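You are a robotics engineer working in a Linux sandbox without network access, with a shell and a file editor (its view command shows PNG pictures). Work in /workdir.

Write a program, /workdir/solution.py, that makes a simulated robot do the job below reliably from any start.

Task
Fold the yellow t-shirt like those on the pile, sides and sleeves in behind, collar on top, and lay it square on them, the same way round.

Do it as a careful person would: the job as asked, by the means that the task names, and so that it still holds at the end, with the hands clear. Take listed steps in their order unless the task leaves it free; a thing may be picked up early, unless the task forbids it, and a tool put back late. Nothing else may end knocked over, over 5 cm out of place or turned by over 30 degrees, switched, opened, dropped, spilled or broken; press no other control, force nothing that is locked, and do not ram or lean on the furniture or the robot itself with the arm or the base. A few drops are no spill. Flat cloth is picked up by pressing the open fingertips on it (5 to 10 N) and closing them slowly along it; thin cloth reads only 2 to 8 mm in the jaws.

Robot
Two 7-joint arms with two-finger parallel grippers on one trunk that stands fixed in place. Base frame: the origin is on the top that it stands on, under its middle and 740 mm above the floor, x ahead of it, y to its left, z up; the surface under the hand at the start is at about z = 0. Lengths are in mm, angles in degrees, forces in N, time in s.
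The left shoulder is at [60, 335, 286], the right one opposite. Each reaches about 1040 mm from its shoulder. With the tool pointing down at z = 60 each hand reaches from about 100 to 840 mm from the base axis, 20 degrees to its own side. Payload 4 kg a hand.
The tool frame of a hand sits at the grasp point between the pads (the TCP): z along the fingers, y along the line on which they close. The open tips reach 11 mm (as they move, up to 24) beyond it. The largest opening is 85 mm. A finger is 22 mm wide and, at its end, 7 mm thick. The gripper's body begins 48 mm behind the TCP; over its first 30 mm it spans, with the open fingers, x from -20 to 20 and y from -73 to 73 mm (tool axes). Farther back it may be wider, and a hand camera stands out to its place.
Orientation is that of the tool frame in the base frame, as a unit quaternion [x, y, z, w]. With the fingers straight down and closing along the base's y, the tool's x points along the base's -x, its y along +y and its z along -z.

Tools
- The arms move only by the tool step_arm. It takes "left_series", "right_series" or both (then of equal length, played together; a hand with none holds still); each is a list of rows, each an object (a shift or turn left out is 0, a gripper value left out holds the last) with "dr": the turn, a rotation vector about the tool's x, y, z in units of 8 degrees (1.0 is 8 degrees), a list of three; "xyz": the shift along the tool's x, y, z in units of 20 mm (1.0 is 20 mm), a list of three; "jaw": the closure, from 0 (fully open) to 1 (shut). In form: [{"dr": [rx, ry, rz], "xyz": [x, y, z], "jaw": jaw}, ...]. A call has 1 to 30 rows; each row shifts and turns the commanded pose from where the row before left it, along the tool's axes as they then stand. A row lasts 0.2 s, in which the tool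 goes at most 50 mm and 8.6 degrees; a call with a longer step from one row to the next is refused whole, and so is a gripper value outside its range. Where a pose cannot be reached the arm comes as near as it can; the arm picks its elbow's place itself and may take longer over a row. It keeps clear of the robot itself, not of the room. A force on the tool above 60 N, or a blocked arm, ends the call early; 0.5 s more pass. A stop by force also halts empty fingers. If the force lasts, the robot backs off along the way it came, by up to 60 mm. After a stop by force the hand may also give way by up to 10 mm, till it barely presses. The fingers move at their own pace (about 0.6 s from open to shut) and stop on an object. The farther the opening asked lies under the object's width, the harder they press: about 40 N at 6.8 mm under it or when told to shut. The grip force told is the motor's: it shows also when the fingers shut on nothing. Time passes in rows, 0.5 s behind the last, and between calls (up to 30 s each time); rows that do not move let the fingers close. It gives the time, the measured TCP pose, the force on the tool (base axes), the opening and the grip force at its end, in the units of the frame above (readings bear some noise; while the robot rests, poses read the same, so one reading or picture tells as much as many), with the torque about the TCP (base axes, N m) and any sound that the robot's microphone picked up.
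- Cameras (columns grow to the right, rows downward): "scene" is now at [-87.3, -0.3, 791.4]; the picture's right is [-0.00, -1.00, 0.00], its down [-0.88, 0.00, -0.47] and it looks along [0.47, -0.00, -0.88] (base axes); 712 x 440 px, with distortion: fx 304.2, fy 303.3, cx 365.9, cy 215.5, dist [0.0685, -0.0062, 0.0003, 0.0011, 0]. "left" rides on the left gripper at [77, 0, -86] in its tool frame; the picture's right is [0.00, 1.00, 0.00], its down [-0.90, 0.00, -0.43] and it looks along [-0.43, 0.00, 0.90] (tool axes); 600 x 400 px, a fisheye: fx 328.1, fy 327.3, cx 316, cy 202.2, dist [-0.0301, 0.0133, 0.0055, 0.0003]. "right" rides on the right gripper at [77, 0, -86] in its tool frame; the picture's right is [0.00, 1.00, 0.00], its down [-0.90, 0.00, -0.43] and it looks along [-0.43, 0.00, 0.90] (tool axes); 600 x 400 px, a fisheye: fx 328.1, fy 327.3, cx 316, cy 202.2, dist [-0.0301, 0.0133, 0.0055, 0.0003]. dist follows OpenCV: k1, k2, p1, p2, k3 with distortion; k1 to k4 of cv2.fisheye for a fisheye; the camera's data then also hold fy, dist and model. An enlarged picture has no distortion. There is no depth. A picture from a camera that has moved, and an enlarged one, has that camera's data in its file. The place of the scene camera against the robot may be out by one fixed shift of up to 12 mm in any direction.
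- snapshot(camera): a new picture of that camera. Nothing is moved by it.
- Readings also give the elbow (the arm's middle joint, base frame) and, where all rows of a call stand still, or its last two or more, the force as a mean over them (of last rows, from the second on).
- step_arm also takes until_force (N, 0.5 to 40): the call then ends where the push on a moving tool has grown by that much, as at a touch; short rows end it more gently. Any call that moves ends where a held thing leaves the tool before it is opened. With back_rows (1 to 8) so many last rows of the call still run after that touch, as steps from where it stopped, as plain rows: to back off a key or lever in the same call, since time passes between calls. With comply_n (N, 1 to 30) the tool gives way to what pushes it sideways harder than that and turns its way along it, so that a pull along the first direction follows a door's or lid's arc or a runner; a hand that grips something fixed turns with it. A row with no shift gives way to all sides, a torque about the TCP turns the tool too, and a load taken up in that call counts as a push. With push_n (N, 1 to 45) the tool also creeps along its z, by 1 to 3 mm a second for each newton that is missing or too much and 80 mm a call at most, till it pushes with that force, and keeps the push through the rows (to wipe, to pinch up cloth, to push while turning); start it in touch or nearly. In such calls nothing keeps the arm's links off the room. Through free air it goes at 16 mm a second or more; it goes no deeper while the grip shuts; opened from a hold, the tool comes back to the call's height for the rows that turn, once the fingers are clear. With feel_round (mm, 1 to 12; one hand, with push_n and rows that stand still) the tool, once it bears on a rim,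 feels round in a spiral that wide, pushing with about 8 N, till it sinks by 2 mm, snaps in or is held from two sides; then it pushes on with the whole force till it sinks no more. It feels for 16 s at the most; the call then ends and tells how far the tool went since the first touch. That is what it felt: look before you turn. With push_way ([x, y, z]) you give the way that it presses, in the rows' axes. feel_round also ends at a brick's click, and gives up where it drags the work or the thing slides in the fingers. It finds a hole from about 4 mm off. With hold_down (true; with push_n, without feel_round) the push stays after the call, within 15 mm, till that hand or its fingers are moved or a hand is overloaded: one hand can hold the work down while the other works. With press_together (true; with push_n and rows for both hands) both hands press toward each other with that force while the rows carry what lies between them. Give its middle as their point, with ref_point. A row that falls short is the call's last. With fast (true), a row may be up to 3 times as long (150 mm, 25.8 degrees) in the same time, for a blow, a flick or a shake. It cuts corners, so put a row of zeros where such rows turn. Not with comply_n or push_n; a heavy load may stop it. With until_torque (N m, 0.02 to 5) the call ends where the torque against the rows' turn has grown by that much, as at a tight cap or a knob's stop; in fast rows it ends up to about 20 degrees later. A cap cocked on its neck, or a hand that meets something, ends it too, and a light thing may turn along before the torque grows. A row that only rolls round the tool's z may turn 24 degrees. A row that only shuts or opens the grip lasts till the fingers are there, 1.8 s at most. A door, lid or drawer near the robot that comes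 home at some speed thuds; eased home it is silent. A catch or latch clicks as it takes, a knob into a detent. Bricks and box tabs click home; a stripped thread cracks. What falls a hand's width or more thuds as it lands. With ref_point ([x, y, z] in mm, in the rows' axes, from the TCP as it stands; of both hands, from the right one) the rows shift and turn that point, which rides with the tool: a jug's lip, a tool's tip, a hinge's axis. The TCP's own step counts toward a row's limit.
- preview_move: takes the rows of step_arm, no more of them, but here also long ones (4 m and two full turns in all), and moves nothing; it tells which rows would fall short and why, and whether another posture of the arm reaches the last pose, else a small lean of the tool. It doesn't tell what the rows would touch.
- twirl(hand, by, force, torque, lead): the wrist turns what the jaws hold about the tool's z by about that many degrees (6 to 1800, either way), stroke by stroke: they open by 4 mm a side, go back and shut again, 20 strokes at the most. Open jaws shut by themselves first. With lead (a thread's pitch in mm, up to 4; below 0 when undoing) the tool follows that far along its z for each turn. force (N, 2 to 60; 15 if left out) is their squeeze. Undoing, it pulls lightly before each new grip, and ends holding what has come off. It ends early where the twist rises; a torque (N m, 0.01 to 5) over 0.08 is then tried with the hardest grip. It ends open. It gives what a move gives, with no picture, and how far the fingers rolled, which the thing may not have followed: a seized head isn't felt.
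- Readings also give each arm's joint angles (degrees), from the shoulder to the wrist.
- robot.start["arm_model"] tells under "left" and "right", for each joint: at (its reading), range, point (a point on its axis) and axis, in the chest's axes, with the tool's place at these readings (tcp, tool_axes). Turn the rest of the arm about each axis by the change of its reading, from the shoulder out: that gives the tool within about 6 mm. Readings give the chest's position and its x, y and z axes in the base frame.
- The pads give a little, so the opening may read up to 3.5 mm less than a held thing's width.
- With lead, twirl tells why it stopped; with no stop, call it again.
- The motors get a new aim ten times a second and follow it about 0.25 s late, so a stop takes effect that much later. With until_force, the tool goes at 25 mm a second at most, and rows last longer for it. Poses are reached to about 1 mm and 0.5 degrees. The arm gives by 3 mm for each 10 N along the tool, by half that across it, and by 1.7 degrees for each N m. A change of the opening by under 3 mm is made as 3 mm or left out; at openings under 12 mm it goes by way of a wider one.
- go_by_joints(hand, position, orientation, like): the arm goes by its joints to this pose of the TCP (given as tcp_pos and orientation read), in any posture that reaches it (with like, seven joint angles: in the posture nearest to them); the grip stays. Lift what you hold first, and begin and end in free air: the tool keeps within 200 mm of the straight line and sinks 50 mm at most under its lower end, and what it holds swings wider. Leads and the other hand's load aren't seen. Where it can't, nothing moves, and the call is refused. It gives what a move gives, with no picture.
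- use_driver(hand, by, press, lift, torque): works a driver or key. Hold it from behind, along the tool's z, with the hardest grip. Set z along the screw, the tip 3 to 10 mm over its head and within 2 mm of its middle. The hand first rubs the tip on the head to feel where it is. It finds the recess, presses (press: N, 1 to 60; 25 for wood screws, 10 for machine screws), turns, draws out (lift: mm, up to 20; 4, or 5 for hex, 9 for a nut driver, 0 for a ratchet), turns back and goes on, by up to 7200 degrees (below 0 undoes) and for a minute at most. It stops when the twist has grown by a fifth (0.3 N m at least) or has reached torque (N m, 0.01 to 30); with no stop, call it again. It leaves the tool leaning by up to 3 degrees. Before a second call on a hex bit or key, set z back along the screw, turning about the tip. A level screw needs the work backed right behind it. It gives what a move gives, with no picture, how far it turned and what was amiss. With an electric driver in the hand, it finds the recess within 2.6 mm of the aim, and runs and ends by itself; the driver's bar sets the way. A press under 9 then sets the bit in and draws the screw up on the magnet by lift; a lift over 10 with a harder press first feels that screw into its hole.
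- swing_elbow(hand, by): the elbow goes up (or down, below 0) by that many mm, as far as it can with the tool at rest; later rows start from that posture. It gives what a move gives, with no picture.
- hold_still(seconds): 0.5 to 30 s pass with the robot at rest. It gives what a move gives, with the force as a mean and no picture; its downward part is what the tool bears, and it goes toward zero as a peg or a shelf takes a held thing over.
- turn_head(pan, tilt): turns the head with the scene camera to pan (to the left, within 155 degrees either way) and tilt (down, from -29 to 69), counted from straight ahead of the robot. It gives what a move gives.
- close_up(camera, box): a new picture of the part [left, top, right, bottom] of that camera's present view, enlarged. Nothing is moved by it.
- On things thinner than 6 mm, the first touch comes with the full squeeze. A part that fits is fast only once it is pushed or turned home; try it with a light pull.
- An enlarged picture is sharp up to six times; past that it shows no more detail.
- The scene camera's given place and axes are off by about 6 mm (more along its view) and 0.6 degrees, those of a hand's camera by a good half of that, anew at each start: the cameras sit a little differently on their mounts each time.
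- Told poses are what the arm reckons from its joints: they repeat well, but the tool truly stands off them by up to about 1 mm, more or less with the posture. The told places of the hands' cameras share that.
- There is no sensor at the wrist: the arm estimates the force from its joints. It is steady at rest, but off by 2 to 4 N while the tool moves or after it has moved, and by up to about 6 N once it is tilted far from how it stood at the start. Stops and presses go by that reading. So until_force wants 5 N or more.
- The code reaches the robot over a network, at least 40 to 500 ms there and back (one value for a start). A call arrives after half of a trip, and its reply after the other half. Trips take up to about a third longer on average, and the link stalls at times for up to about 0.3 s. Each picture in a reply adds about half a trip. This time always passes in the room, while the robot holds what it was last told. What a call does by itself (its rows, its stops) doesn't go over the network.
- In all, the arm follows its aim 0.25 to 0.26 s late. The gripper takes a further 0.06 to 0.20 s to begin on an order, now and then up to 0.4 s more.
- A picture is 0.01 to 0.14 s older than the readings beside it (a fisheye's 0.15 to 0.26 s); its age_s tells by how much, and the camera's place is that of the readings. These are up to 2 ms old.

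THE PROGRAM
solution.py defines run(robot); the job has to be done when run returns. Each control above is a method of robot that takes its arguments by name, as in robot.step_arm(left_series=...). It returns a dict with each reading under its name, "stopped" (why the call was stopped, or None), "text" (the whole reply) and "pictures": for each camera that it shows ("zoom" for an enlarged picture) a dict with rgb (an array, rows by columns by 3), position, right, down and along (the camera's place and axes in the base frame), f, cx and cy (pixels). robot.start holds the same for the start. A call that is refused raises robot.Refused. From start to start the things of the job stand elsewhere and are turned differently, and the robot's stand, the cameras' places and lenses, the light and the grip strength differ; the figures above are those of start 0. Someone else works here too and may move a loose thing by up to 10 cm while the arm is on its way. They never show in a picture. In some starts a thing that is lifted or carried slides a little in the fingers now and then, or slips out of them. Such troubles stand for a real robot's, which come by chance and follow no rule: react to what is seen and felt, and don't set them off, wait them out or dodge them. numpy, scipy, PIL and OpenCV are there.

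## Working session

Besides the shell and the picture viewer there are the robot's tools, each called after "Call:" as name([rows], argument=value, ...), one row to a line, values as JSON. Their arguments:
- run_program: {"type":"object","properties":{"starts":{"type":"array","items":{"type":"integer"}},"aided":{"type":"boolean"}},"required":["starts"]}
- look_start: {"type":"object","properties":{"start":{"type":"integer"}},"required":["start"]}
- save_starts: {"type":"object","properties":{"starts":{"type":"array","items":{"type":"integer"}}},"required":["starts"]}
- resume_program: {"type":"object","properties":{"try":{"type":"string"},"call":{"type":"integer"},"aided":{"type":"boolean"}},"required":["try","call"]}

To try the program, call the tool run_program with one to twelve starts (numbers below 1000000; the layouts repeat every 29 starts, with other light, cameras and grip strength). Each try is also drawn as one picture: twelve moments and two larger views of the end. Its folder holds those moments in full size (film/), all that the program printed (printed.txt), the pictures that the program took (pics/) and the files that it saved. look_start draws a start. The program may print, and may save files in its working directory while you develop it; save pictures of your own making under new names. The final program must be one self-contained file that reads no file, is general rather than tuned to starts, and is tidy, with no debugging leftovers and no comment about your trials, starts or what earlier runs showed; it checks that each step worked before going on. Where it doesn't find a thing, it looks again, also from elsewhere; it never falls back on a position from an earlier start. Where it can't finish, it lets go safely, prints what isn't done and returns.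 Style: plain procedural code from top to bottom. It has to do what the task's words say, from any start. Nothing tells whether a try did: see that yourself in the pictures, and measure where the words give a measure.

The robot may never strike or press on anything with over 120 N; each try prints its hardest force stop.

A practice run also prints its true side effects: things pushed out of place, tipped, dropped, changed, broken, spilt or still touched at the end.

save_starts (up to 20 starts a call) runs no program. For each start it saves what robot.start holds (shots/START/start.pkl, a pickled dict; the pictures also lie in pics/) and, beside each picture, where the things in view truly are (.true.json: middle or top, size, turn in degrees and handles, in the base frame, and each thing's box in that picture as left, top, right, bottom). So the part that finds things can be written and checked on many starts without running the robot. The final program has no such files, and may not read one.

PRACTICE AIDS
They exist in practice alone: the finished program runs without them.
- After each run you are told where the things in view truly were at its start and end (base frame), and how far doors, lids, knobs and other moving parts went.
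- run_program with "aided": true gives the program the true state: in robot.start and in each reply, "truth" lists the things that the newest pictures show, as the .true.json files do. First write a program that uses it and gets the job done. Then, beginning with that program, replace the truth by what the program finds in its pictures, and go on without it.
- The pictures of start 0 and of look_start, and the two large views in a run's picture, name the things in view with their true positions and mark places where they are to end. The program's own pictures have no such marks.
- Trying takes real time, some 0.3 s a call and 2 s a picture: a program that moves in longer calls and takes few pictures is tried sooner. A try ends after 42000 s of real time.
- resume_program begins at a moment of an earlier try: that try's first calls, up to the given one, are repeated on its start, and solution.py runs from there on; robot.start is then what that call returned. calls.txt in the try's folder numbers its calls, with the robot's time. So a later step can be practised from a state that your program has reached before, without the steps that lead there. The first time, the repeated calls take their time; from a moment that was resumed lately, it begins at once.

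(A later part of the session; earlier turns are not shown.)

View /workdir/v/starts0.jpg

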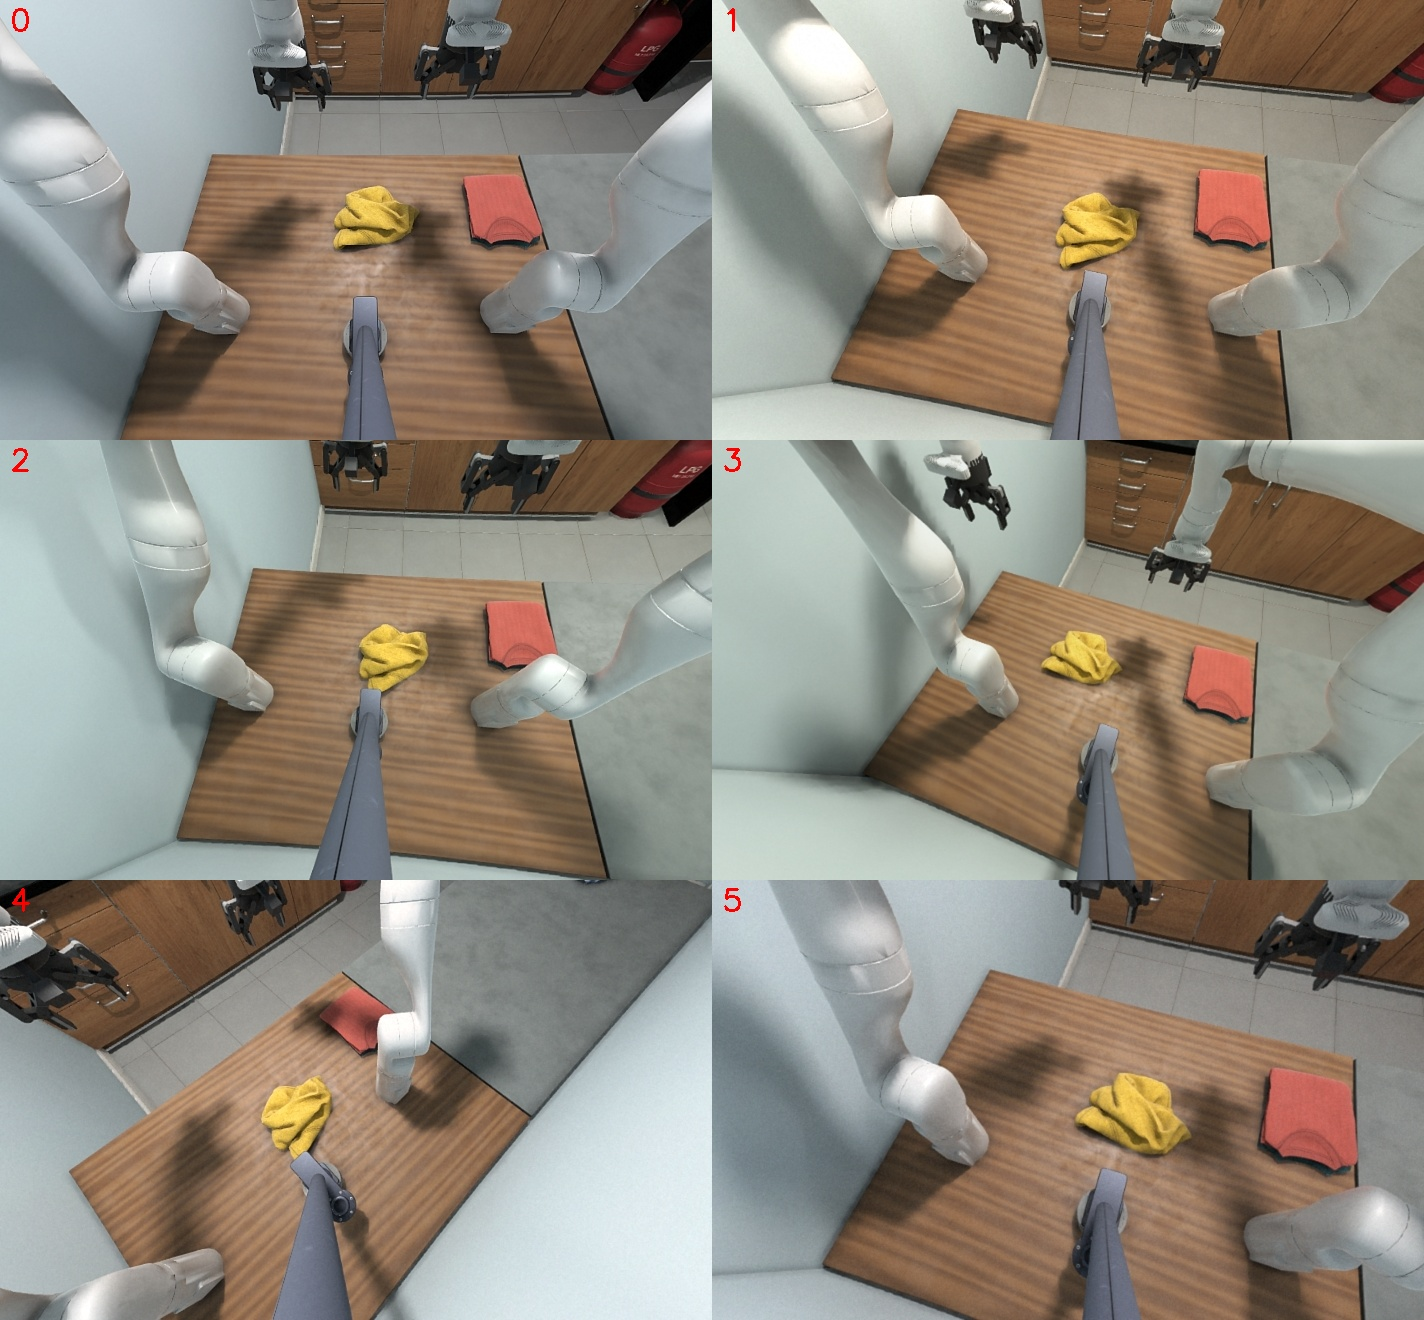

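View /workdir/v/starts3.jpg

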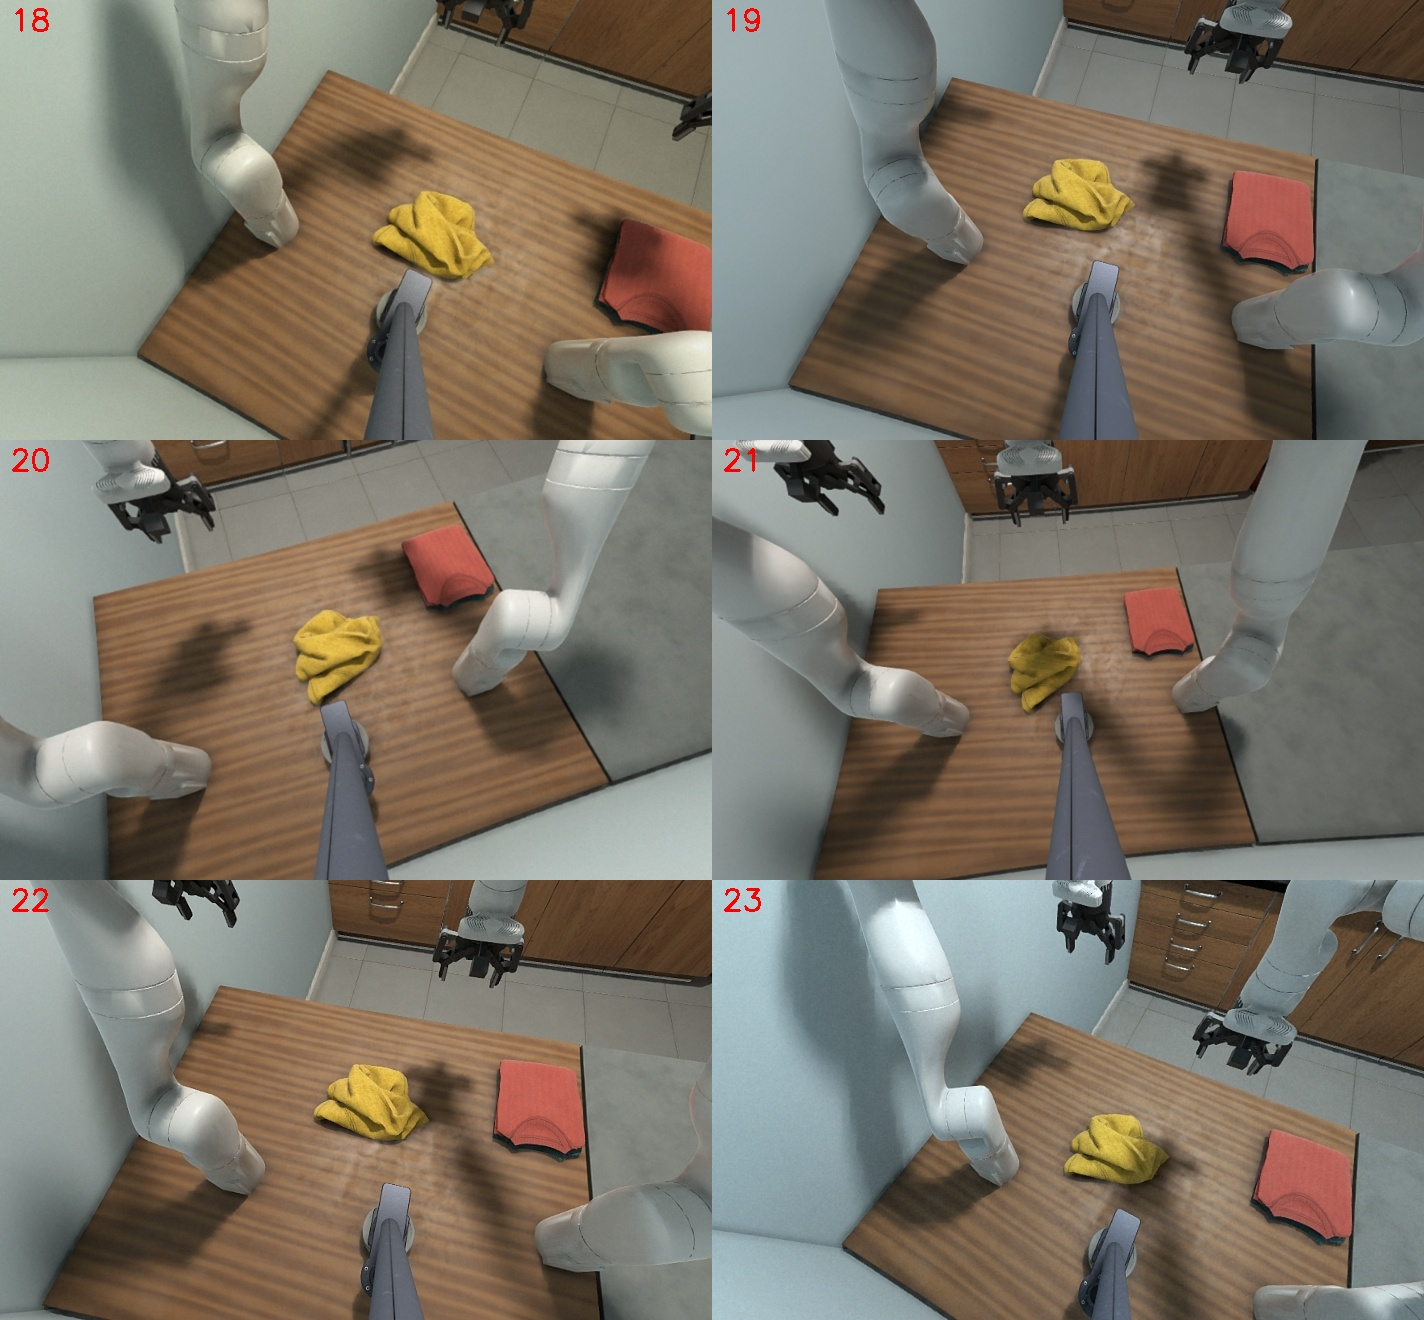

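```bash
cd /workdir; cat > tools.py <<'E'
import numpy as np, cv2, json, pickle, glob, os
def project(p, P):
    d = np.asarray(P, float) - p['position']
    x, y, z = d @ np.asarray(p['right']), d @ np.asarray(p['down']), d @ np.asarray(p['along'])
    z = np.maximum(z, 1e-3)
    x, y = x / z, y / z
    k = p.get('dist')
    if p.get('model') == 'fisheye':
        r = np.maximum(np.hypot(x, y), 1e-9); t = np.arctan(r)
        s = t * (1 + k[0]*t**2 + k[1]*t**4 + k[2]*t**6 + k[3]*t**8) / r
        x, y = x*s, y*s
    elif k is not None:
        r2 = np.minimum(x*x + y*y, 4); s = 1 + k[0]*r2 + k[1]*r2**2 + k[4]*r2**3
        x, y = x*s + 2*k[2]*x*y + k[3]*(r2+2*x*x), y*s + k[2]*(r2+2*y*y) + 2*k[3]*x*y
    return np.stack([p['cx'] + p['f']*x, p['cy'] + p.get('fy', p['f'])*y], -1)
def load(path):
    p = json.load(open(path.replace('.png', '.json')))
    p = {k: (np.array(v) if isinstance(v, list) else v) for k, v in p.items()}
    p['rgb'] = cv2.imread(path)[:, :, ::-1].copy()
    return p
def top(p, z=0, x0=-100, x1=700, y0=-700, y1=700, s=1.0, grid=True):
    X, Y = np.meshgrid(np.arange(x1, x0, -1/s), np.arange(y1, y0, -1/s), indexing='ij')
    uv = project(p, np.stack([X, Y, X*0+z], -1)).astype(np.float32)
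    im = cv2.remap(p['rgb'], uv[..., 0], uv[..., 1], cv2.INTER_CUBIC)[:, :, ::-1].copy()
    if grid:
        for x in range(int(np.ceil(x0/100))*100, int(x1), 100):
            cv2.putText(im, str(x), (2, int((x1-x)*s)), 0, .4, (255,255,255), 1)
            for y in range(int(np.ceil(y0/100))*100, int(y1), 100):
                cv2.drawMarker(im, (int((y1-y)*s), int((x1-x)*s)), (255,255,255), 0, 6)
        for y in range(int(np.ceil(y0/100))*100, int(y1), 100):
            cv2.putText(im, str(y), (int((y1-y)*s)-12, 12), 0, .4, (255,255,255), 1)
    return im
def tile(ims, n, size=None):
    if size: ims=[cv2.resize(i,size,interpolation=cv2.INTER_AREA) for i in ims]
    h=max(i.shape[0] for i in ims); w=max(i.shape[1] for i in ims)
    ims=[cv2.copyMakeBorder(i,0,h-i.shape[0],0,w-i.shape[1],0) for i in ims]
    while len(ims)%n: ims.append(ims[0]*0)
    return np.vstack([np.hstack(ims[k:k+n]) for k in range(0,len(ims),n)])
E
python3 - <<'E'
from tools import *
ims=[]
for i in (0,2,3,9):
    s=pickle.load(open(f'shots/{i}/start.pkl','rb'))
    ims.append(top(s['pictures']['scene'],x0=-400,x1=700,y0=-750,y1=750,s=.5))
cv2.imwrite('v/a.jpg',tile(ims,2))
for i in range(29):
    s=pickle.load(open(f'shots/{i}/start.pkl','rb'))
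    t=json.load(open(f'shots/{i}/pics/000_scene.true.json'))['things'][0]
    c=np.array(t['centre']);n=np.array(t['neck'])-c
    print(i,round(np.degrees(np.arctan2(n[1],n[0]))), s['left_tcp_pos'],s['right_tcp_pos'],s['left_joint angles'],s['right_joint angles'], s['pictures']['scene']['f'])
E
```

```text
0 -93 [437.4, 141.9, 314.3] [428.6, -166.2, 355.1] [-3.6, 20.9, -42.9, 85.4, 14.3, 79.3, 139.9] [-9.1, 17.4, -45.6, 82.3, 12.5, 85.3, 143.9] 304.2
1 -72 [504.9, 281.2, 269.4] [452.7, -79.8, 311.8] [-17.5, 24.8, -35.2, 86.9, 14.6, 72.9, 160.5] [21.4, 22.9, -16.8, 77.9, 6.6, 80.2, 141.9] 305.6
2 -65 [539.3, 67.3, 295.1] [403.4, -220.3, 363.3] [18.3, 35.4, -20.9, 61.4, 12.1, 85.0, 143.4] [-37.1, 19.3, -75.1, 87.6, 18.6, 87.5, 142.0] 267.3
3 -101 [418.8, 466.5, 342.6] [458.2, -33.9, 258.1] [1.0, 10.2, 27.0, 89.5, -4.7, 81.4, -153.7] [29.3, 28.3, -11.5, 78.9, 5.6, 73.4, 139.1] 260.0
4 -82 [456.2, 57.4, 364.9] [499.1, -320.5, 287.0] [26.6, 24.1, -13.2, 65.9, 5.3, 90.6, 141.4] [-38.7, 33.2, -66.9, 85.7, 30.7, 81.2, 150.5] 273.8
5 -110 [436.2, 144.8, 355.6] [423.3, -180.0, 319.2] [6.1, 16.8, -27.9, 79.7, 7.8, 85.4, 146.5] [-19.3, 20.2, -57.7, 89.6, 17.2, 79.6, 140.2] 346.8
6 -76 [425.5, 173.1, 351.7] [439.0, -135.8, 294.5] [-0.3, 14.1, -30.6, 84.1, 7.1, 83.7, 149.7] [1.7, 20.8, -35.9, 87.6, 12.4, 75.7, 141.2] 323.0
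7 -89 [540.9, 430.2, 255.4] [375.9, 17.8, 336.4] [15.7, 31.6, 46.1, 81.8, -22.8, 76.3, -148.5] [47.6, 21.8, 0.0, 73.8, 0.0, 84.3, 132.4] 316.8
8 -80 [424.3, 178.0, 321.0] [432.4, -156.1, 293.3] [2.3, 13.8, -25.9, 89.6, 6.1, 78.0, 151.2] [-6.4, 20.4, -43.6, 90.3, 14.4, 75.1, 140.8] 322.4
9 -101 [367.1, 276.9, 355.4] [449.7, -96.4, 294.6] [5.1, 0.1, -4.7, 97.5, 0.2, 82.3, 170.4] [11.0, 23.7, -29.9, 82.3, 11.8, 77.2, 138.5] 349.2
10 -95 [433.4, 152.4, 308.0] [433.0, -154.6, 338.1] [2.3, 17.6, -31.1, 88.2, 9.2, 76.8, 145.8] [-4.6, 18.4, -41.4, 83.5, 12.1, 82.7, 143.0] 321.1
11 -87 [462.9, 444.8, 333.1] [375.9, -10.4, 306.4] [28.6, 22.9, 66.5, 85.6, -20.8, 85.2, -142.1] [44.4, 19.7, -1.1, 82.4, 0.4, 77.8, 134.6] 269.1
12 -71 [462.7, 284.8, 313.6] [455.2, -64.5, 273.1] [-38.1, 26.5, -67.5, 88.1, 24.6, 81.9, 149.2] [19.4, 26.3, -22.4, 80.9, 10.0, 74.8, 137.6] 284.1
13 -83 [432.2, 156.3, 356.4] [487.4, -241.0, 310.4] [7.8, 15.0, -23.0, 81.3, 5.8, 85.0, 149.5] [-25.6, 28.5, -59.8, 83.0, 24.6, 82.4, 145.6] 359.0
14 -91 [426.2, 172.0, 343.8] [480.5, -253.6, 262.2] [-1.0, 14.6, -31.7, 85.1, 7.6, 82.5, 149.2] [-32.2, 35.1, -70.4, 91.0, 33.6, 78.0, 138.0] 283.1
15 -113 [435.0, 147.6, 300.6] [481.2, -252.0, 298.4] [1.1, 18.8, -33.9, 88.5, 10.7, 75.9, 143.9] [-31.9, 33.0, -71.0, 86.0, 31.2, 83.2, 140.1] 259.9
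16 -66 [430.7, 161.0, 339.4] [439.5, -134.6, 320.6] [3.2, 15.4, -28.4, 84.5, 7.4, 82.0, 148.3] [1.6, 20.1, -36.5, 83.6, 12.0, 80.3, 141.5] 261.4
17 -67 [429.9, 162.9, 321.2] [439.7, -134.5, 349.9] [-6.6, 18.2, -42.2, 87.1, 12.2, 79.6, 143.6] [4.5, 18.7, -32.5, 79.1, 10.0, 85.0, 143.5] 345.1
18 -104 [450.4, 93.5, 310.3] [436.9, -323.7, 255.3] [16.4, 22.2, -22.1, 79.9, 8.3, 79.5, 141.5] [-50.9, 44.1, -92.6, 100.7, 44.3, 84.1, 131.5] 361.9
19 -97 [483.1, 354.8, 356.0] [446.1, -111.0, 263.4] [39.8, 22.5, 65.6, 81.2, -20.4, 89.1, -155.5] [7.3, 24.1, -32.6, 88.4, 13.4, 71.5, 138.1] 346.9
20 -82 [431.1, 159.1, 265.2] [495.2, -224.8, 293.9] [-2.9, 20.1, -37.4, 94.5, 12.9, 69.8, 142.7] [-24.7, 33.5, -65.5, 83.1, 30.5, 82.7, 139.0] 344.4
21 -66 [466.8, 419.0, 324.9] [375.1, 28.1, 357.9] [13.1, 15.8, 34.5, 86.9, -9.1, 80.0, -158.0] [49.5, 22.7, 1.6, 68.5, -0.6, 88.8, 132.0] 279.3
22 -110 [481.2, 469.9, 290.8] [456.2, -58.4, 265.2] [6.2, 21.2, 35.7, 86.7, -12.6, 76.1, -149.3] [20.7, 27.0, -21.5, 81.2, 10.1, 73.6, 137.0] 363.2
23 -83 [495.0, 299.1, 338.9] [373.4, -49.9, 294.1] [-33.8, 28.2, -62.3, 78.7, 24.8, 87.5, 153.4] [34.0, 16.7, -10.2, 89.4, 3.1, 74.0, 135.3] 317.8
24 -89 [496.4, 220.7, 300.4] [412.4, -204.1, 357.1] [-17.0, 27.3, -49.1, 81.9, 20.6, 80.1, 147.5] [-28.3, 17.7, -64.6, 86.7, 16.0, 85.6, 143.5] 329.5
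25 -82 [467.4, 277.7, 264.9] [373.4, -45.0, 322.1] [-17.6, 19.6, -33.7, 94.4, 11.5, 69.4, 161.4] [36.2, 16.2, -8.0, 84.8, 2.3, 79.2, 135.7] 270.2
26 -78 [455.9, 53.3, 365.5] [457.7, -293.3, 353.3] [23.7, 24.9, -18.9, 65.3, 7.7, 90.9, 139.1] [-42.9, 29.8, -79.5, 82.9, 29.3, 91.0, 145.4] 281.0
27 -100 [487.0, 401.5, 291.6] [534.7, -94.9, 257.5] [35.4, 29.3, 71.4, 89.3, -28.0, 81.6, -142.2] [8.8, 36.0, -32.7, 70.8, 19.0, 78.4, 139.7] 337.6
28 -92 [384.6, 251.4, 311.5] [374.0, -37.4, 316.1] [-30.5, 8.1, -49.6, 100.1, 6.3, 74.7, 159.5] [38.0, 17.0, -6.6, 84.7, 2.0, 78.4, 135.3] 347.7
```

View /workdir/v/a.jpg

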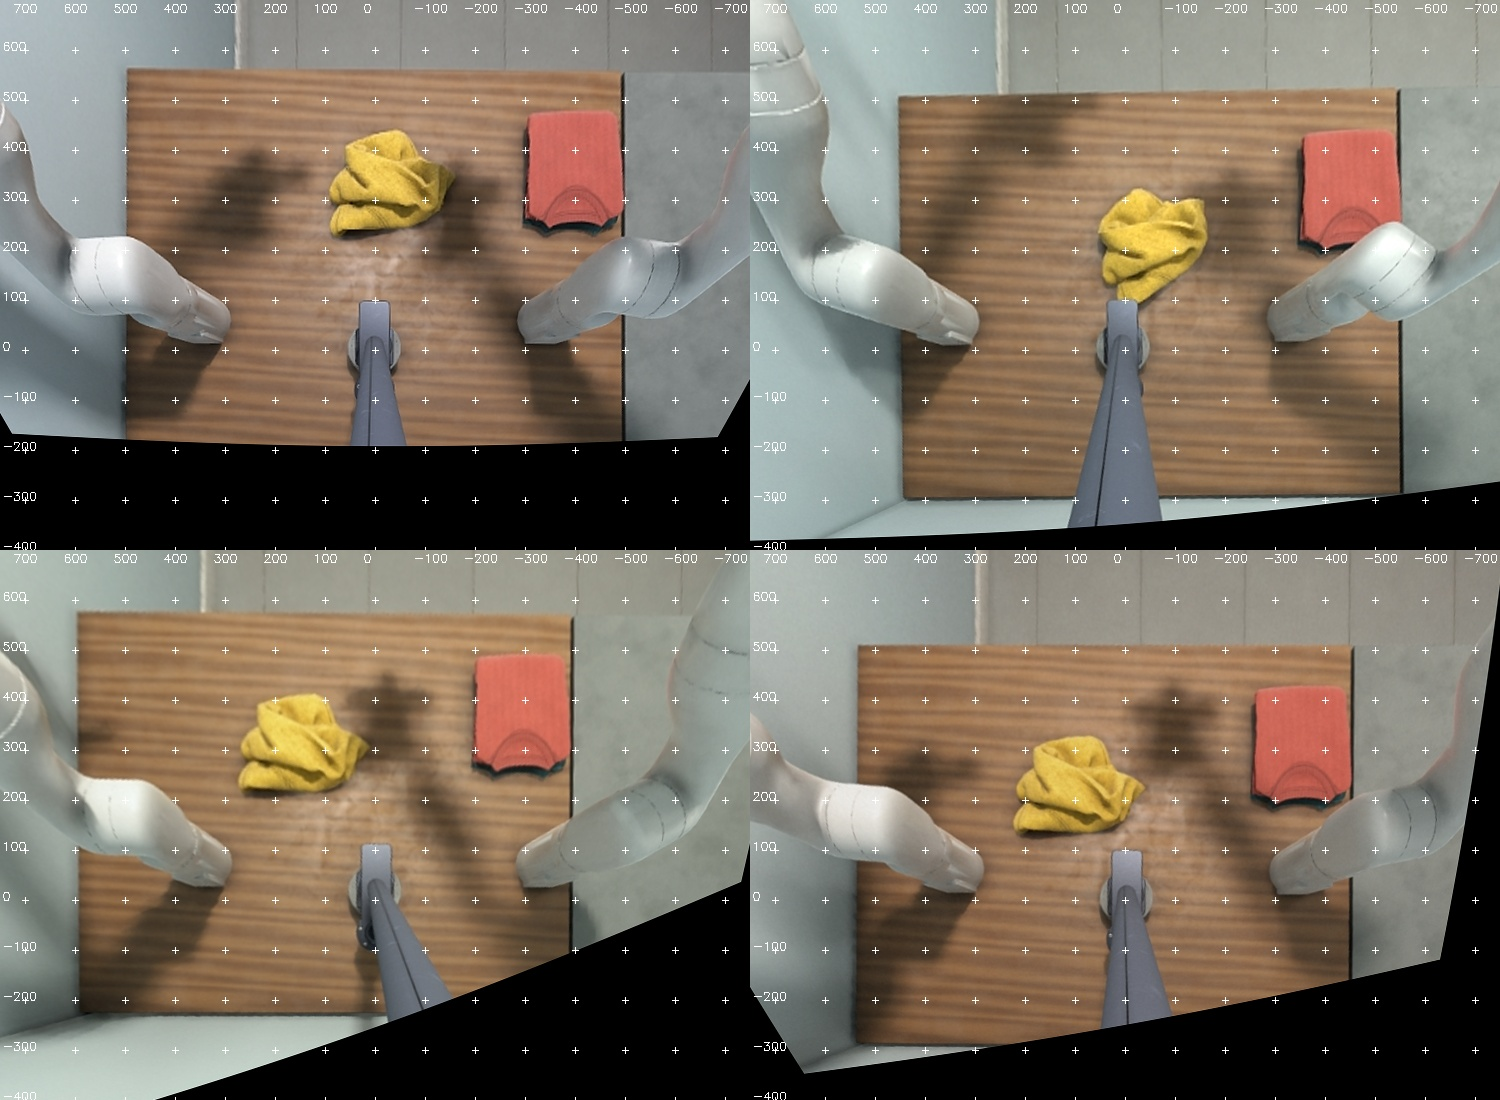

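```bash
cd /workdir; cat > base.py <<'E'
import time
import numpy as np
import cv2
from scipy.spatial.transform import Rotation as Rot, Slerp

S = {}
DOWN = Rot.from_quat([0, 1, 0, 0])

def note(reply):
    S['last'] = reply
    return reply

def pose(hand):
    r = S['last']
    return np.array(r[hand + '_tcp_pos'], float), Rot.from_quat(r[hand + '_orientation'])

def down(yaw=0.0, lean=0.0, toward=0.0):
    """Fingers down, turned by yaw; lean swings the tips toward the given azimuth."""
    a = np.radians(toward)
    tilt = Rot.from_rotvec(np.radians(lean) * np.array([np.sin(a), -np.cos(a), 0]))
    return tilt * Rot.from_euler('z', yaw, degrees=True) * DOWN

def to_rows(start, poses, jaws=None):
    p, r = start
    rows = []
    for i, (q, s) in enumerate(poses):
        row = {'xyz': (r.inv().apply(q - p) / 20).tolist(), 'dr': (np.degrees((r.inv() * s).as_rotvec()) / 8).tolist()}
        if jaws is not None and jaws[i] is not None:
            row['jaw'] = float(jaws[i])
        rows.append(row)
        p, r = q, s
    return rows

def path(goals, step=45.0, turn=8.0):
    """goals: hand -> list of (position, rotation). Returns hand -> list of poses, in step."""
    cur = {h: pose(h) for h in goals}
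    out = {h: [] for h in goals}
    for k in range(len(next(iter(goals.values())))):
        nxt = {h: (cur[h][0] if goals[h][k][0] is None else np.array(goals[h][k][0], float), cur[h][1] if goals[h][k][1] is None else goals[h][k][1]) for h in goals}
        n = max(max(np.linalg.norm(nxt[h][0] - cur[h][0]) / step, np.degrees((cur[h][1].inv() * nxt[h][1]).magnitude()) / turn) for h in goals)
        n = max(1, int(np.ceil(n)))
        for h in goals:
            (p, r), (q, s) = cur[h], nxt[h]
            v = (r.inv() * s).as_rotvec()
            out[h] += [(p + (q - p) * i / n, r * Rot.from_rotvec(v * i / n)) for i in range(1, n + 1)]
        cur = nxt
    return out

def play(poses, jaw=None, **kw):
    n = len(next(iter(poses.values())))
    for i in range(0, n, 30):
        args = {}
        for h in poses:
            rows = to_rows(pose(h) if i == 0 else poses[h][i - 1], poses[h][i:i + 30])
            if jaw is not None:
                rows[0]['jaw'] = jaw
            args[h + '_series'] = rows
        r = note(S['robot'].step_arm(**args, **kw))
        if r['stopped']:
            break
    return r

def move(step=45.0, turn=8.0, jaw=None, **kw):
    goals = {h: kw.pop(h) for h in ('left', 'right') if h in kw}
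    goals = {h: g if isinstance(g, list) else [g] for h, g in goals.items()}
    return play(path(goals, step, turn), jaw, **kw)

def jaws(value, hands, n=1, **kw):
    return note(S['robot'].step_arm(**{h + '_series': [{'jaw': value}] * n for h in hands}, **kw))

def show(tag):
    r = S['last']
    print(f"[{tag}] t={r['t']} real={time.time()-S['t0']:.0f} stop={r['stopped']} pics={list(r.get('pictures',{}))}")
    for h in ('left', 'right'):
        print('    ', h, r[h + '_tcp_pos'], 'F', r[h + '_wrist_force'], 'gap', r[h + '_finger_gap'], r[h + '_gripper_force'], 'elb', r[h + '_elbow'], 'J', r[h + '_joint angles'])
    for th in r.get('truth', []) or []:
        if 'yellow' in th['name']:
            print('    ', {k: v for k, v in th.items() if k not in ('name', 'box')})

def begin(robot):
    S['robot'] = robot; S['t0'] = time.time()
    note(robot.start)
E
cat > exp.py <<'E'
def run(robot):
    begin(robot)
    show('start')
    print(robot.start.keys(), [a for a in dir(robot) if not a.startswith('_')])
    r=robot.close_up(camera='scene', box=[320,170,440,260]); print(r['text'], {k:v for k,v in r['pictures']['zoom'].items() if k!='rgb'}, r['pictures']['zoom']['rgb'].shape)
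    r=robot.close_up(camera='scene', box=[440,165,570,260])
    r=move(right=([440,-380,220],down()), left=([400,0,250],down()))
    show('m'); print(r['text'])
    robot.snapshot(camera='right');robot.snapshot(camera='left')
    r=move(right=([330,-200,150],down(0)), left=([400,250,300],down()))
    r=move(right=([312,-120,40],down(0)),jaw=0.4)
    show('above')
    r=move(right=([312,-120,0],down(0)),until_force=6)
    show('touch'); print(r['text'])
    r=note(robot.step_arm(right_series=[{'jaw':j} for j in np.linspace(.45,1,8)]+[{}], push_n=7))
    show('pinch'); print(r['text'])
    r=move(right=([312,-120,100],down(0)))
    show('up')
    r=move(right=([380,-50,550],down(0)))
    show('up')
    r=note(robot.turn_head(pan=0,tilt=45)); show('head')
    r=note(robot.hold_still(seconds=2)); show('still')
    robot.snapshot(camera='scene')
E
cat base.py exp.py > solution.py
```

```text
(no output)
```

Call:
run_program(starts=[0], aided=true)

```text
start 0: the program ran to its end; ended at 26 s after 14 calls; force stops 0; side effects: tee is still touched; picture: runs/004_start0/film.png
truly, at the start (base frame, mm): yellow t-shirt middle [316.0, -20.0, 26.0], its own corners (two of the hem, then the upper outer ends) [[299.0, -13.0, 1.0], [329.0, -72.0, 1.0], [348.0, -110.0, 5.0], [255.0, 57.0, 1.0]], the middle of its top edge [309.0, -135.0, 1.0], 24% lying open; folded red t-shirt middle [345.0, -381.0, 31.0], turned 91.0 degrees; folded teal t-shirt middle [335.0, -385.0, 10.0], turned 89.0 degrees
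truly, at the end (base frame, mm): yellow t-shirt middle [364.0, -52.0, 310.0], its own corners (two of the hem, then the upper outer ends) [[313.0, -37.0, 103.0], [374.0, -102.0, 111.0], [423.0, -88.0, 294.0], [327.0, -100.0, 279.0]], the middle of its top edge [371.0, -54.0, 486.0], 11% lying open
     left [400.2, 250.1, 300.0] F [-0.1, -1.0, -0.3] gap 85.2 0.3 elb [121.9, 364.0, 700.9] J [-23.3, 10.2, -42.6, 99.6, 7.2, 73.0, 159.0]
     right [311.1, -121.4, 97.3] F [0.2, 0.7, -0.5] gap 3.2 39.8 elb [249.9, -298.1, 659.9] J [11.5, 27.7, -37.0, 124.9, 28.7, 35.7, 110.8]
     {'centre': [314.0, -26.0, 30.0], 'corners': [[428.0, -63.0, 6.0], [388.0, 48.0, 25.0], [212.0, 72.0, 2.0], [279.0, -133.0, 75.0]], 'top_z': 95.0, 'own_corners': [[298.0, -14.0, 1.0], [332.0, -74.0, 1.0], [353.0, -111.0, 6.0], [252.0, 55.0, 1.0]], 'lies_open': 0.25, 'neck': [306.0, -123.0, 70.0]}
[up] t=22.4 real=416 stop=None pics=[]
     left [400.2, 250.2, 300.0] F [0.2, -0.9, -0.4] gap 85.2 0.0 elb [121.9, 364.0, 700.9] J [-23.3, 10.2, -42.6, 99.6, 7.2, 73.0, 159.0]
     right [375.4, -52.6, 512.8] F [-0.1, 0.6, -2.2] gap 3.2 39.5 elb [203.0, -270.0, 676.9] J [25.3, 22.1, -33.3, 43.4, 13.6, 117.6, 129.7]
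     {'centre': [363.0, -54.0, 310.0], 'corners': [[436.0, -23.0, 304.0], [301.0, -7.0, 225.0], [284.0, -88.0, 274.0], [402.0, -115.0, 203.0]], 'top_z': 511.0, 'own_corners': [[312.0, -39.0, 103.0], [371.0, -108.0, 112.0], [423.0, -89.0, 294.0], [327.0, -101.0, 279.0]], 'lies_open': 0.11, 'neck': [371.0, -54.0, 486.0]}
[head] t=23.7 real=435 stop=None pics=[]
     left [400.2, 250.2, 300.0] F [0.0, -1.0, -0.4] gap 85.2 0.0 elb [121.9, 364.0, 700.9] J [-23.3, 10.2, -42.6, 99.6, 7.2, 73.0, 159.0]
     right [375.4, -52.7, 512.9] F [-0.1, 0.6, -2.2] gap 3.2 40.4 elb [203.0, -270.0, 676.9] J [25.3, 22.1, -33.3, 43.4, 13.6, 117.6, 129.7]
     {'centre': [364.0, -51.0, 310.0], 'corners': [[433.0, -15.0, 295.0], [298.0, -7.0, 226.0], [284.0, -87.0, 274.0], [401.0, -112.0, 202.0]], 'top_z': 511.0, 'own_corners': [[312.0, -36.0, 103.0], [373.0, -101.0, 110.0], [423.0, -88.0, 293.0], [327.0, -99.0, 279.0]], 'lies_open': 0.12, 'neck': [371.0, -54.0, 486.0]}
[still] t=26.3 real=480 stop=None pics=[]
     left [400.3, 250.2, 300.0] F [0.1, -1.1, -0.4] gap 85.2 0.0 elb [121.9, 364.0, 700.9] J [-23.3, 10.2, -42.6, 99.6, 7.2, 73.0, 159.0]
     right [375.4, -52.7, 512.8] F [0.0, 0.5, -2.3] gap 3.2 39.5 elb [203.0, -270.0, 676.9] J [25.3, 22.1, -33.3, 43.4, 13.6, 117.6, 129.7]
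     {'centre': [364.0, -52.0, 310.0], 'corners': [[433.0, -15.0, 295.0], [298.0, -7.0, 225.0], [284.0, -87.0, 274.0], [403.0, -112.0, 202.0]], 'top_z': 511.0, 'own_corners': [[312.0, -37.0, 103.0], [374.0, -101.0, 111.0], [423.0, -88.0, 293.0], [327.0, -99.0, 279.0]], 'lies_open': 0.11, 'neck': [371.0, -54.0, 486.0]}
```

```bash
cd /workdir/runs/004_start0; cat printed.txt | head -120; cat calls.txt; ls . pics film
```

```text
[start] t=0.0 real=0 stop=None pics=['scene', 'right', 'left']
     left [437.4, 141.9, 314.3] F [0.0, 0.0, 0.0] gap 85.2 0.2 elb [205.0, 346.0, 680.2] J [-3.6, 20.9, -42.9, 85.4, 14.3, 79.3, 139.9]
     right [428.6, -166.2, 355.1] F [0.0, 0.0, 0.0] gap 85.2 0.0 elb [179.0, -355.8, 689.0] J [-9.1, 17.4, -45.6, 82.3, 12.5, 85.3, 143.9]
     {'centre': [316.0, -20.0, 26.0], 'corners': [[425.0, -63.0, 5.0], [384.0, 54.0, 31.0], [223.0, 77.0, 7.0], [275.0, -127.0, 8.0]], 'top_z': 73.0, 'own_corners': [[299.0, -13.0, 1.0], [329.0, -72.0, 1.0], [348.0, -110.0, 5.0], [255.0, 57.0, 1.0]], 'lies_open': 0.24, 'neck': [309.0, -135.0, 1.0]}
dict_keys(['stopped', 'text', 't', 'left_tcp_pos', 'left_orientation', 'left_wrist_force', 'left_wrist_torque', 'left_finger_gap', 'left_gripper_force', 'left_joint angles', 'left_elbow', 'right_tcp_pos', 'right_orientation', 'right_wrist_force', 'right_wrist_torque', 'right_finger_gap', 'right_gripper_force', 'right_joint angles', 'right_elbow', 'chest position', 'chest axes', 'head pan, tilt', 'truth', 'pictures', 'arm_model']) ['Refused', 'start']
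4.91 times; it has an f, cx and cy of its own {'position': array([-8.730e+01, -3.000e-01,  7.914e+02]), 'right': array([-0.0044, -1.    ,  0.    ]), 'down': array([-0.8826,  0.0039, -0.4702]), 'along': array([ 0.4702, -0.0021, -0.8826]), 'f': 1494.5, 'cx': 287.3, 'cy': 223.8, 'age_s': 0.036} (443, 712, 3)
[m] t=2.8 real=12 stop=None pics=[]
     left [399.9, -0.4, 250.0] F [0.9, -0.4, 1.6] gap 85.2 0.1 elb [264.2, 268.1, 648.8] J [18.7, 30.9, -41.2, 83.8, 20.7, 73.1, 118.1]
     right [440.7, -379.0, 220.3] F [-2.3, 0.0, 0.0] gap 85.2 0.1 elb [167.8, -424.0, 681.8] J [-38.1, 20.5, -40.5, 104.2, 15.2, 60.8, 172.0]
     {'centre': [316.0, -20.0, 26.0], 'corners': [[425.0, -63.0, 5.0], [384.0, 54.0, 31.0], [223.0, 77.0, 7.0], [275.0, -127.0, 8.0]], 'top_z': 73.0, 'own_corners': [[299.0, -13.0, 1.0], [329.0, -72.0, 1.0], [348.0, -110.0, 5.0], [255.0, 57.0, 1.0]], 'lies_open': 0.24, 'neck': [309.0, -135.0, 1.0]}
t: 2.8
left_tcp_pos: [399.9, -0.4, 250.0]
left_orientation: [0.0, 1.0, 0.0, 0.0]
left_wrist_force: [0.9, -0.4, 1.6]
left_wrist_torque: [-0.04, 0.26, 0.19]
left_finger_gap: 85.2
left_gripper_force: 0.1
left_joint angles: [18.7, 30.9, -41.2, 83.8, 20.7, 73.1, 118.1]
left_elbow: [264.2, 268.1, 648.8]
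right_tcp_pos: [440.7, -379.0, 220.3]
right_orientation: [-0.002, 1.0, -0.001, 0.001]
right_wrist_force: [-2.3, 0.0, 0.0]
right_wrist_torque: [0.15, -0.64, 0.02]
right_finger_gap: 85.2
right_gripper_force: 0.1
right_joint angles: [-38.1, 20.5, -40.5, 104.2, 15.2, 60.8, 172.0]
right_elbow: [167.8, -424.0, 681.8]
left joints allow a turn about the tool's z of: [90.0, -360.0]
right joints allow a turn about the tool's z of: [360.0, -60.0]
chest position: [-0.2, 0.1, 285.8]
chest axes: [[1.0, 0.0, 0.0], [0.0, 1.0, 0.0], [0.0, 0.0, 1.0]]
head pan, tilt: [-0.3, 62.0]
[above] t=6.9 real=36 stop=None pics=[]
     left [400.2, 250.2, 300.0] F [0.0, -1.1, -0.4] gap 85.2 0.1 elb [121.9, 364.0, 700.9] J [-23.3, 10.2, -42.6, 99.6, 7.2, 73.0, 159.0]
     right [311.8, -120.1, 39.1] F [-0.2, 0.3, -1.0] gap 51.2 0.2 elb [284.9, -252.2, 633.0] J [20.6, 34.9, -26.1, 127.7, 37.2, 24.9, 103.1]
     {'centre': [315.0, -19.0, 24.0], 'corners': [[424.0, -63.0, 5.0], [384.0, 53.0, 32.0], [224.0, 78.0, 7.0], [288.0, -137.0, 2.0]], 'top_z': 72.0, 'own_corners': [[299.0, -13.0, 1.0], [329.0, -72.0, 1.0], [347.0, -109.0, 5.0], [255.0, 57.0, 1.0]], 'lies_open': 0.24, 'neck': [307.0, -134.0, 2.0]}
[touch] t=8.4 real=78 stop=stopped in row 1 (right hand): the force on the tool changed by as much as was asked; the commanded pose now lies on the row's line, as far along as the tool got pics=[]
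     left [400.2, 250.2, 300.0] F [0.0, -1.0, -0.3] gap 85.2 0.0 elb [121.9, 364.0, 700.9] J [-23.3, 10.2, -42.6, 99.6, 7.2, 73.0, 159.0]
     right [312.3, -120.7, 27.4] F [0.7, -0.9, 1.8] gap 51.2 0.0 elb [290.9, -242.1, 626.2] J [22.1, 36.3, -23.7, 128.3, 39.3, 22.3, 101.4]
     {'centre': [315.0, -20.0, 23.0], 'corners': [[425.0, -63.0, 5.0], [390.0, 48.0, 24.0], [224.0, 78.0, 7.0], [287.0, -137.0, 2.0]], 'top_z': 70.0, 'own_corners': [[299.0, -13.0, 1.0], [329.0, -71.0, 1.0], [346.0, -107.0, 1.0], [255.0, 57.0, 1.0]], 'lies_open': 0.24, 'neck': [306.0, -136.0, 2.0]}
t: 8.4
left_tcp_pos: [400.2, 250.2, 300.0]
left_orientation: [0.0, 1.0, 0.0, 0.0]
left_wrist_force: [0.0, -1.0, -0.3]
left_wrist_torque: [0.02, 0.05, 0.02]
left_finger_gap: 85.2
left_gripper_force: 0.0
left_joint angles: [-23.3, 10.2, -42.6, 99.6, 7.2, 73.0, 159.0]
left_elbow: [121.9, 364.0, 700.9]
right_tcp_pos: [312.3, -120.7, 27.4]
right_orientation: [-0.001, 1.0, 0.0, 0.002]
right_wrist_force: [0.7, -0.9, 1.8]
right_wrist_torque: [0.1, 0.06, 0.03]
right_finger_gap: 51.2
right_gripper_force: 0.0
right_joint angles: [22.1, 36.3, -23.7, 128.3, 39.3, 22.3, 101.4]
right_elbow: [290.9, -242.1, 626.2]
right joints allow a turn about the tool's z of: [360.0, -110.0]
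chest position: [-0.2, 0.1, 285.8]
chest axes: [[1.0, 0.0, 0.0], [0.0, 1.0, 0.0], [0.0, 0.0, 1.0]]
head pan, tilt: [-0.3, 62.0]
stopped in row 1 (right hand): the force on the tool changed by as much as was asked; the commanded pose now lies on the row's line, as far along as the tool got
[pinch] t=16.8 real=321 stop=None pics=[]
     left [400.2, 250.2, 300.0] F [0.0, -1.0, -0.3] gap 85.2 0.1 elb [121.9, 364.0, 700.9] J [-23.3, 10.2, -42.6, 99.6, 7.2, 73.0, 159.0]
     right [312.5, -118.8, 28.5] F [-0.5, 0.7, 6.9] gap 6.4 4.2 elb [291.1, -243.0, 626.0] J [22.0, 36.3, -24.1, 128.0, 39.1, 22.7, 101.4]
     {'centre': [314.0, -26.0, 21.0], 'corners': [[425.0, -63.0, 6.0], [387.0, 45.0, 29.0], [216.0, 74.0, 3.0], [280.0, -137.0, 4.0]], 'top_z': 67.0, 'own_corners': [[298.0, -13.0, 1.0], [330.0, -73.0, 1.0], [348.0, -110.0, 1.0], [255.0, 57.0, 1.0]], 'lies_open': 0.24, 'neck': [307.0, -123.0, 2.0]}
t: 16.8
left_tcp_pos: [400.2, 250.2, 300.0]
left_orientation: [0.0, 1.0, 0.0, 0.0]
left_wrist_force: [0.0, -1.0, -0.3]
left_mean force: [-0.01, -0.99, -0.3]
left_wrist_torque: [0.02, 0.06, 0.01]
left_finger_gap: 85.2
left_gripper_force: 0.1
left_joint angles: [-23.3, 10.2, -42.6, 99.6, 7.2, 73.0, 159.0]
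left_elbow: [121.9, 364.0, 700.9]
right_tcp_pos: [312.5, -118.8, 28.5]
right_orientation: [-0.001, 1.0, 0.001, 0.002]
right_wrist_force: [-0.5, 0.7, 6.9]
right_mean force: [-0.28, 1.1, 7.1]
right_wrist_torque: [0.11, -0.13, -0.19]
right_finger_gap: 6.4
right_gripper_force: 4.2
right_joint angles: [22.0, 36.3, -24.1, 128.0, 39.1, 22.7, 101.4]
right_elbow: [291.1, -243.0, 626.0]
right joints allow a turn about the tool's z of: [360.0, -110.0]
chest position: [-0.2, 0.1, 285.8]
chest axes: [[1.0, 0.0, 0.0001], [0.0, 1.0, 0.0], [-0.0001, 0.0, 1.0]]
head pan, tilt: [-0.3, 62.0]
[up] t=18.2 real=352 stop=None pics=[]
     left [400.2, 250.1, 300.0] F [-0.1, -1.0, -0.3] gap 85.2 0.3 elb [121.9, 364.0, 700.9] J [-23.3, 10.2, -42.6, 99.6, 7.2, 73.0, 159.0]
     right [311.1, -121.4, 97.3] F [0.2, 0.7, -0.5] gap 3.2 39.8 elb [249.9, -298.1, 659.9] J [11.5, 27.7, -37.0, 124.9, 28.7, 35.7, 110.8]
     {'centre': [314.0, -26.0, 30.0], 'corners': [[428.0, -63.0, 6.0], [388.0, 48.0, 25.0], [212.0, 72.0, 2.0], [279.0, -133.0, 75.0]], 'top_z': 95.0, 'own_corners': [[298.0, -14.0, 1.0], [332.0, -74.0, 1.0], [353.0, -111.0, 6.0], [252.0, 55.0, 1.0]], 'lies_open': 0.25, 'neck': [306.0, -123.0, 70.0]}
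[up] t=22.4 real=416 stop=None pics=[]
     left [400.2, 250.2, 300.0] F [0.2, -0.9, -0.4] gap 85.2 0.0 elb [121.9, 364.0, 700.9] J [-23.3, 10.2, -42.6, 99.6, 7.2, 73.0, 159.0]
     right [375.4, -52.6, 512.8] F [-0.1, 0.6, -2.2] gap 3.2 39.5 elb [203.0, -270.0, 676.9] J [25.3, 22.1, -33.3, 43.4, 13.6, 117.6, 129.7]
     {'centre': [363.0, -54.0, 310.0], 'corners': [[436.0, -23.0, 304.0], [301.0, -7.0, 225.0], [284.0, -88.0, 274.0], [402.0, -115.0, 203.0]], 'top_z': 511.0, 'own_corners': [[312.0, -39.0, 103.0], [371.0, -108.0, 112.0], [423.0, -89.0, 294.0], [327.0, -101.0, 279.0]], 'lies_open': 0.11, 'neck': [371.0, -54.0, 486.0]}
[head] t=23.7 real=435 stop=None pics=[]
     left [400.2, 250.2, 300.0] F [0.0, -1.0, -0.4] gap 85.2 0.0 elb [121.9, 364.0, 700.9] J [-23.3, 10.2, -42.6, 99.6, 7.2, 73.0, 159.0]
     right [375.4, -52.7, 512.9] F [-0.1, 0.6, -2.2] gap 3.2 40.4 elb [203.0, -270.0, 676.9] J [25.3, 22.1, -33.3, 43.4, 13.6, 117.6, 129.7]
     {'centre': [364.0, -51.0, 310.0], 'corners': [[433.0, -15.0, 295.0], [298.0, -7.0, 226.0], [284.0, -87.0, 274.0], [401.0, -112.0, 202.0]], 'top_z': 511.0, 'own_corners': [[312.0, -36.0, 103.0], [373.0, -101.0, 110.0], [423.0, -88.0, 293.0], [327.0, -99.0, 279.0]], 'lies_open': 0.12, 'neck': [371.0, -54.0, 486.0]}
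[still] t=26.3 real=480 stop=None pics=[]
     left [400.3, 250.2, 300.0] F [0.1, -1.1, -0.4] gap 85.2 0.0 elb [121.9, 364.0, 700.9] J [-23.3, 10.2, -42.6, 99.6, 7.2, 73.0, 159.0]
     right [375.4, -52.7, 512.8] F [0.0, 0.5, -2.3] gap 3.2 39.5 elb [203.0, -270.0, 676.9] J [25.3, 22.1, -33.3, 43.4, 13.6, 117.6, 129.7]
     {'centre': [364.0, -52.0, 310.0], 'corners': [[433.0, -15.0, 295.0], [298.0, -7.0, 225.0], [284.0, -87.0, 274.0], [403.0, -112.0, 202.0]], 'top_z': 511.0, 'own_corners': [[312.0, -37.0, 103.0], [374.0, -101.0, 111.0], [423.0, -88.0, 293.0], [327.0, -99.0, 279.0]], 'lies_open': 0.11, 'neck': [371.0, -54.0, 486.0]}
1 0.1 s close_up
2 0.2 s close_up
3 2.8 s step_arm
4 2.8 s snapshot
5 3.0 s snapshot
6 5.5 s step_arm
7 6.9 s step_arm
8 8.4 s step_arm
9 16.8 s step_arm
10 18.2 s step_arm
11 22.4 s step_arm
12 23.7 s turn_head
13 26.3 s hold_still
14 26.4 s snapshot
.:
calls.txt
film
film.png
pics
printed.txt
solution.py

film:
00_0s.png
01_0s.png
02_6s.png
03_6s.png
04_17s.png
05_17s.png
06_22s.png
07_22s.png
08_26s.png
09_26s.png
10_26s.png
11_26s.png

pics:
000_left.json
000_left.png
000_right.json
000_right.png
000_scene.json
000_scene.png
001_zoom.json
001_zoom.png
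002_zoom.json
002_zoom.png
004_right.json
004_right.png
005_left.json
005_left.png
017_scene.json
017_scene.png
```

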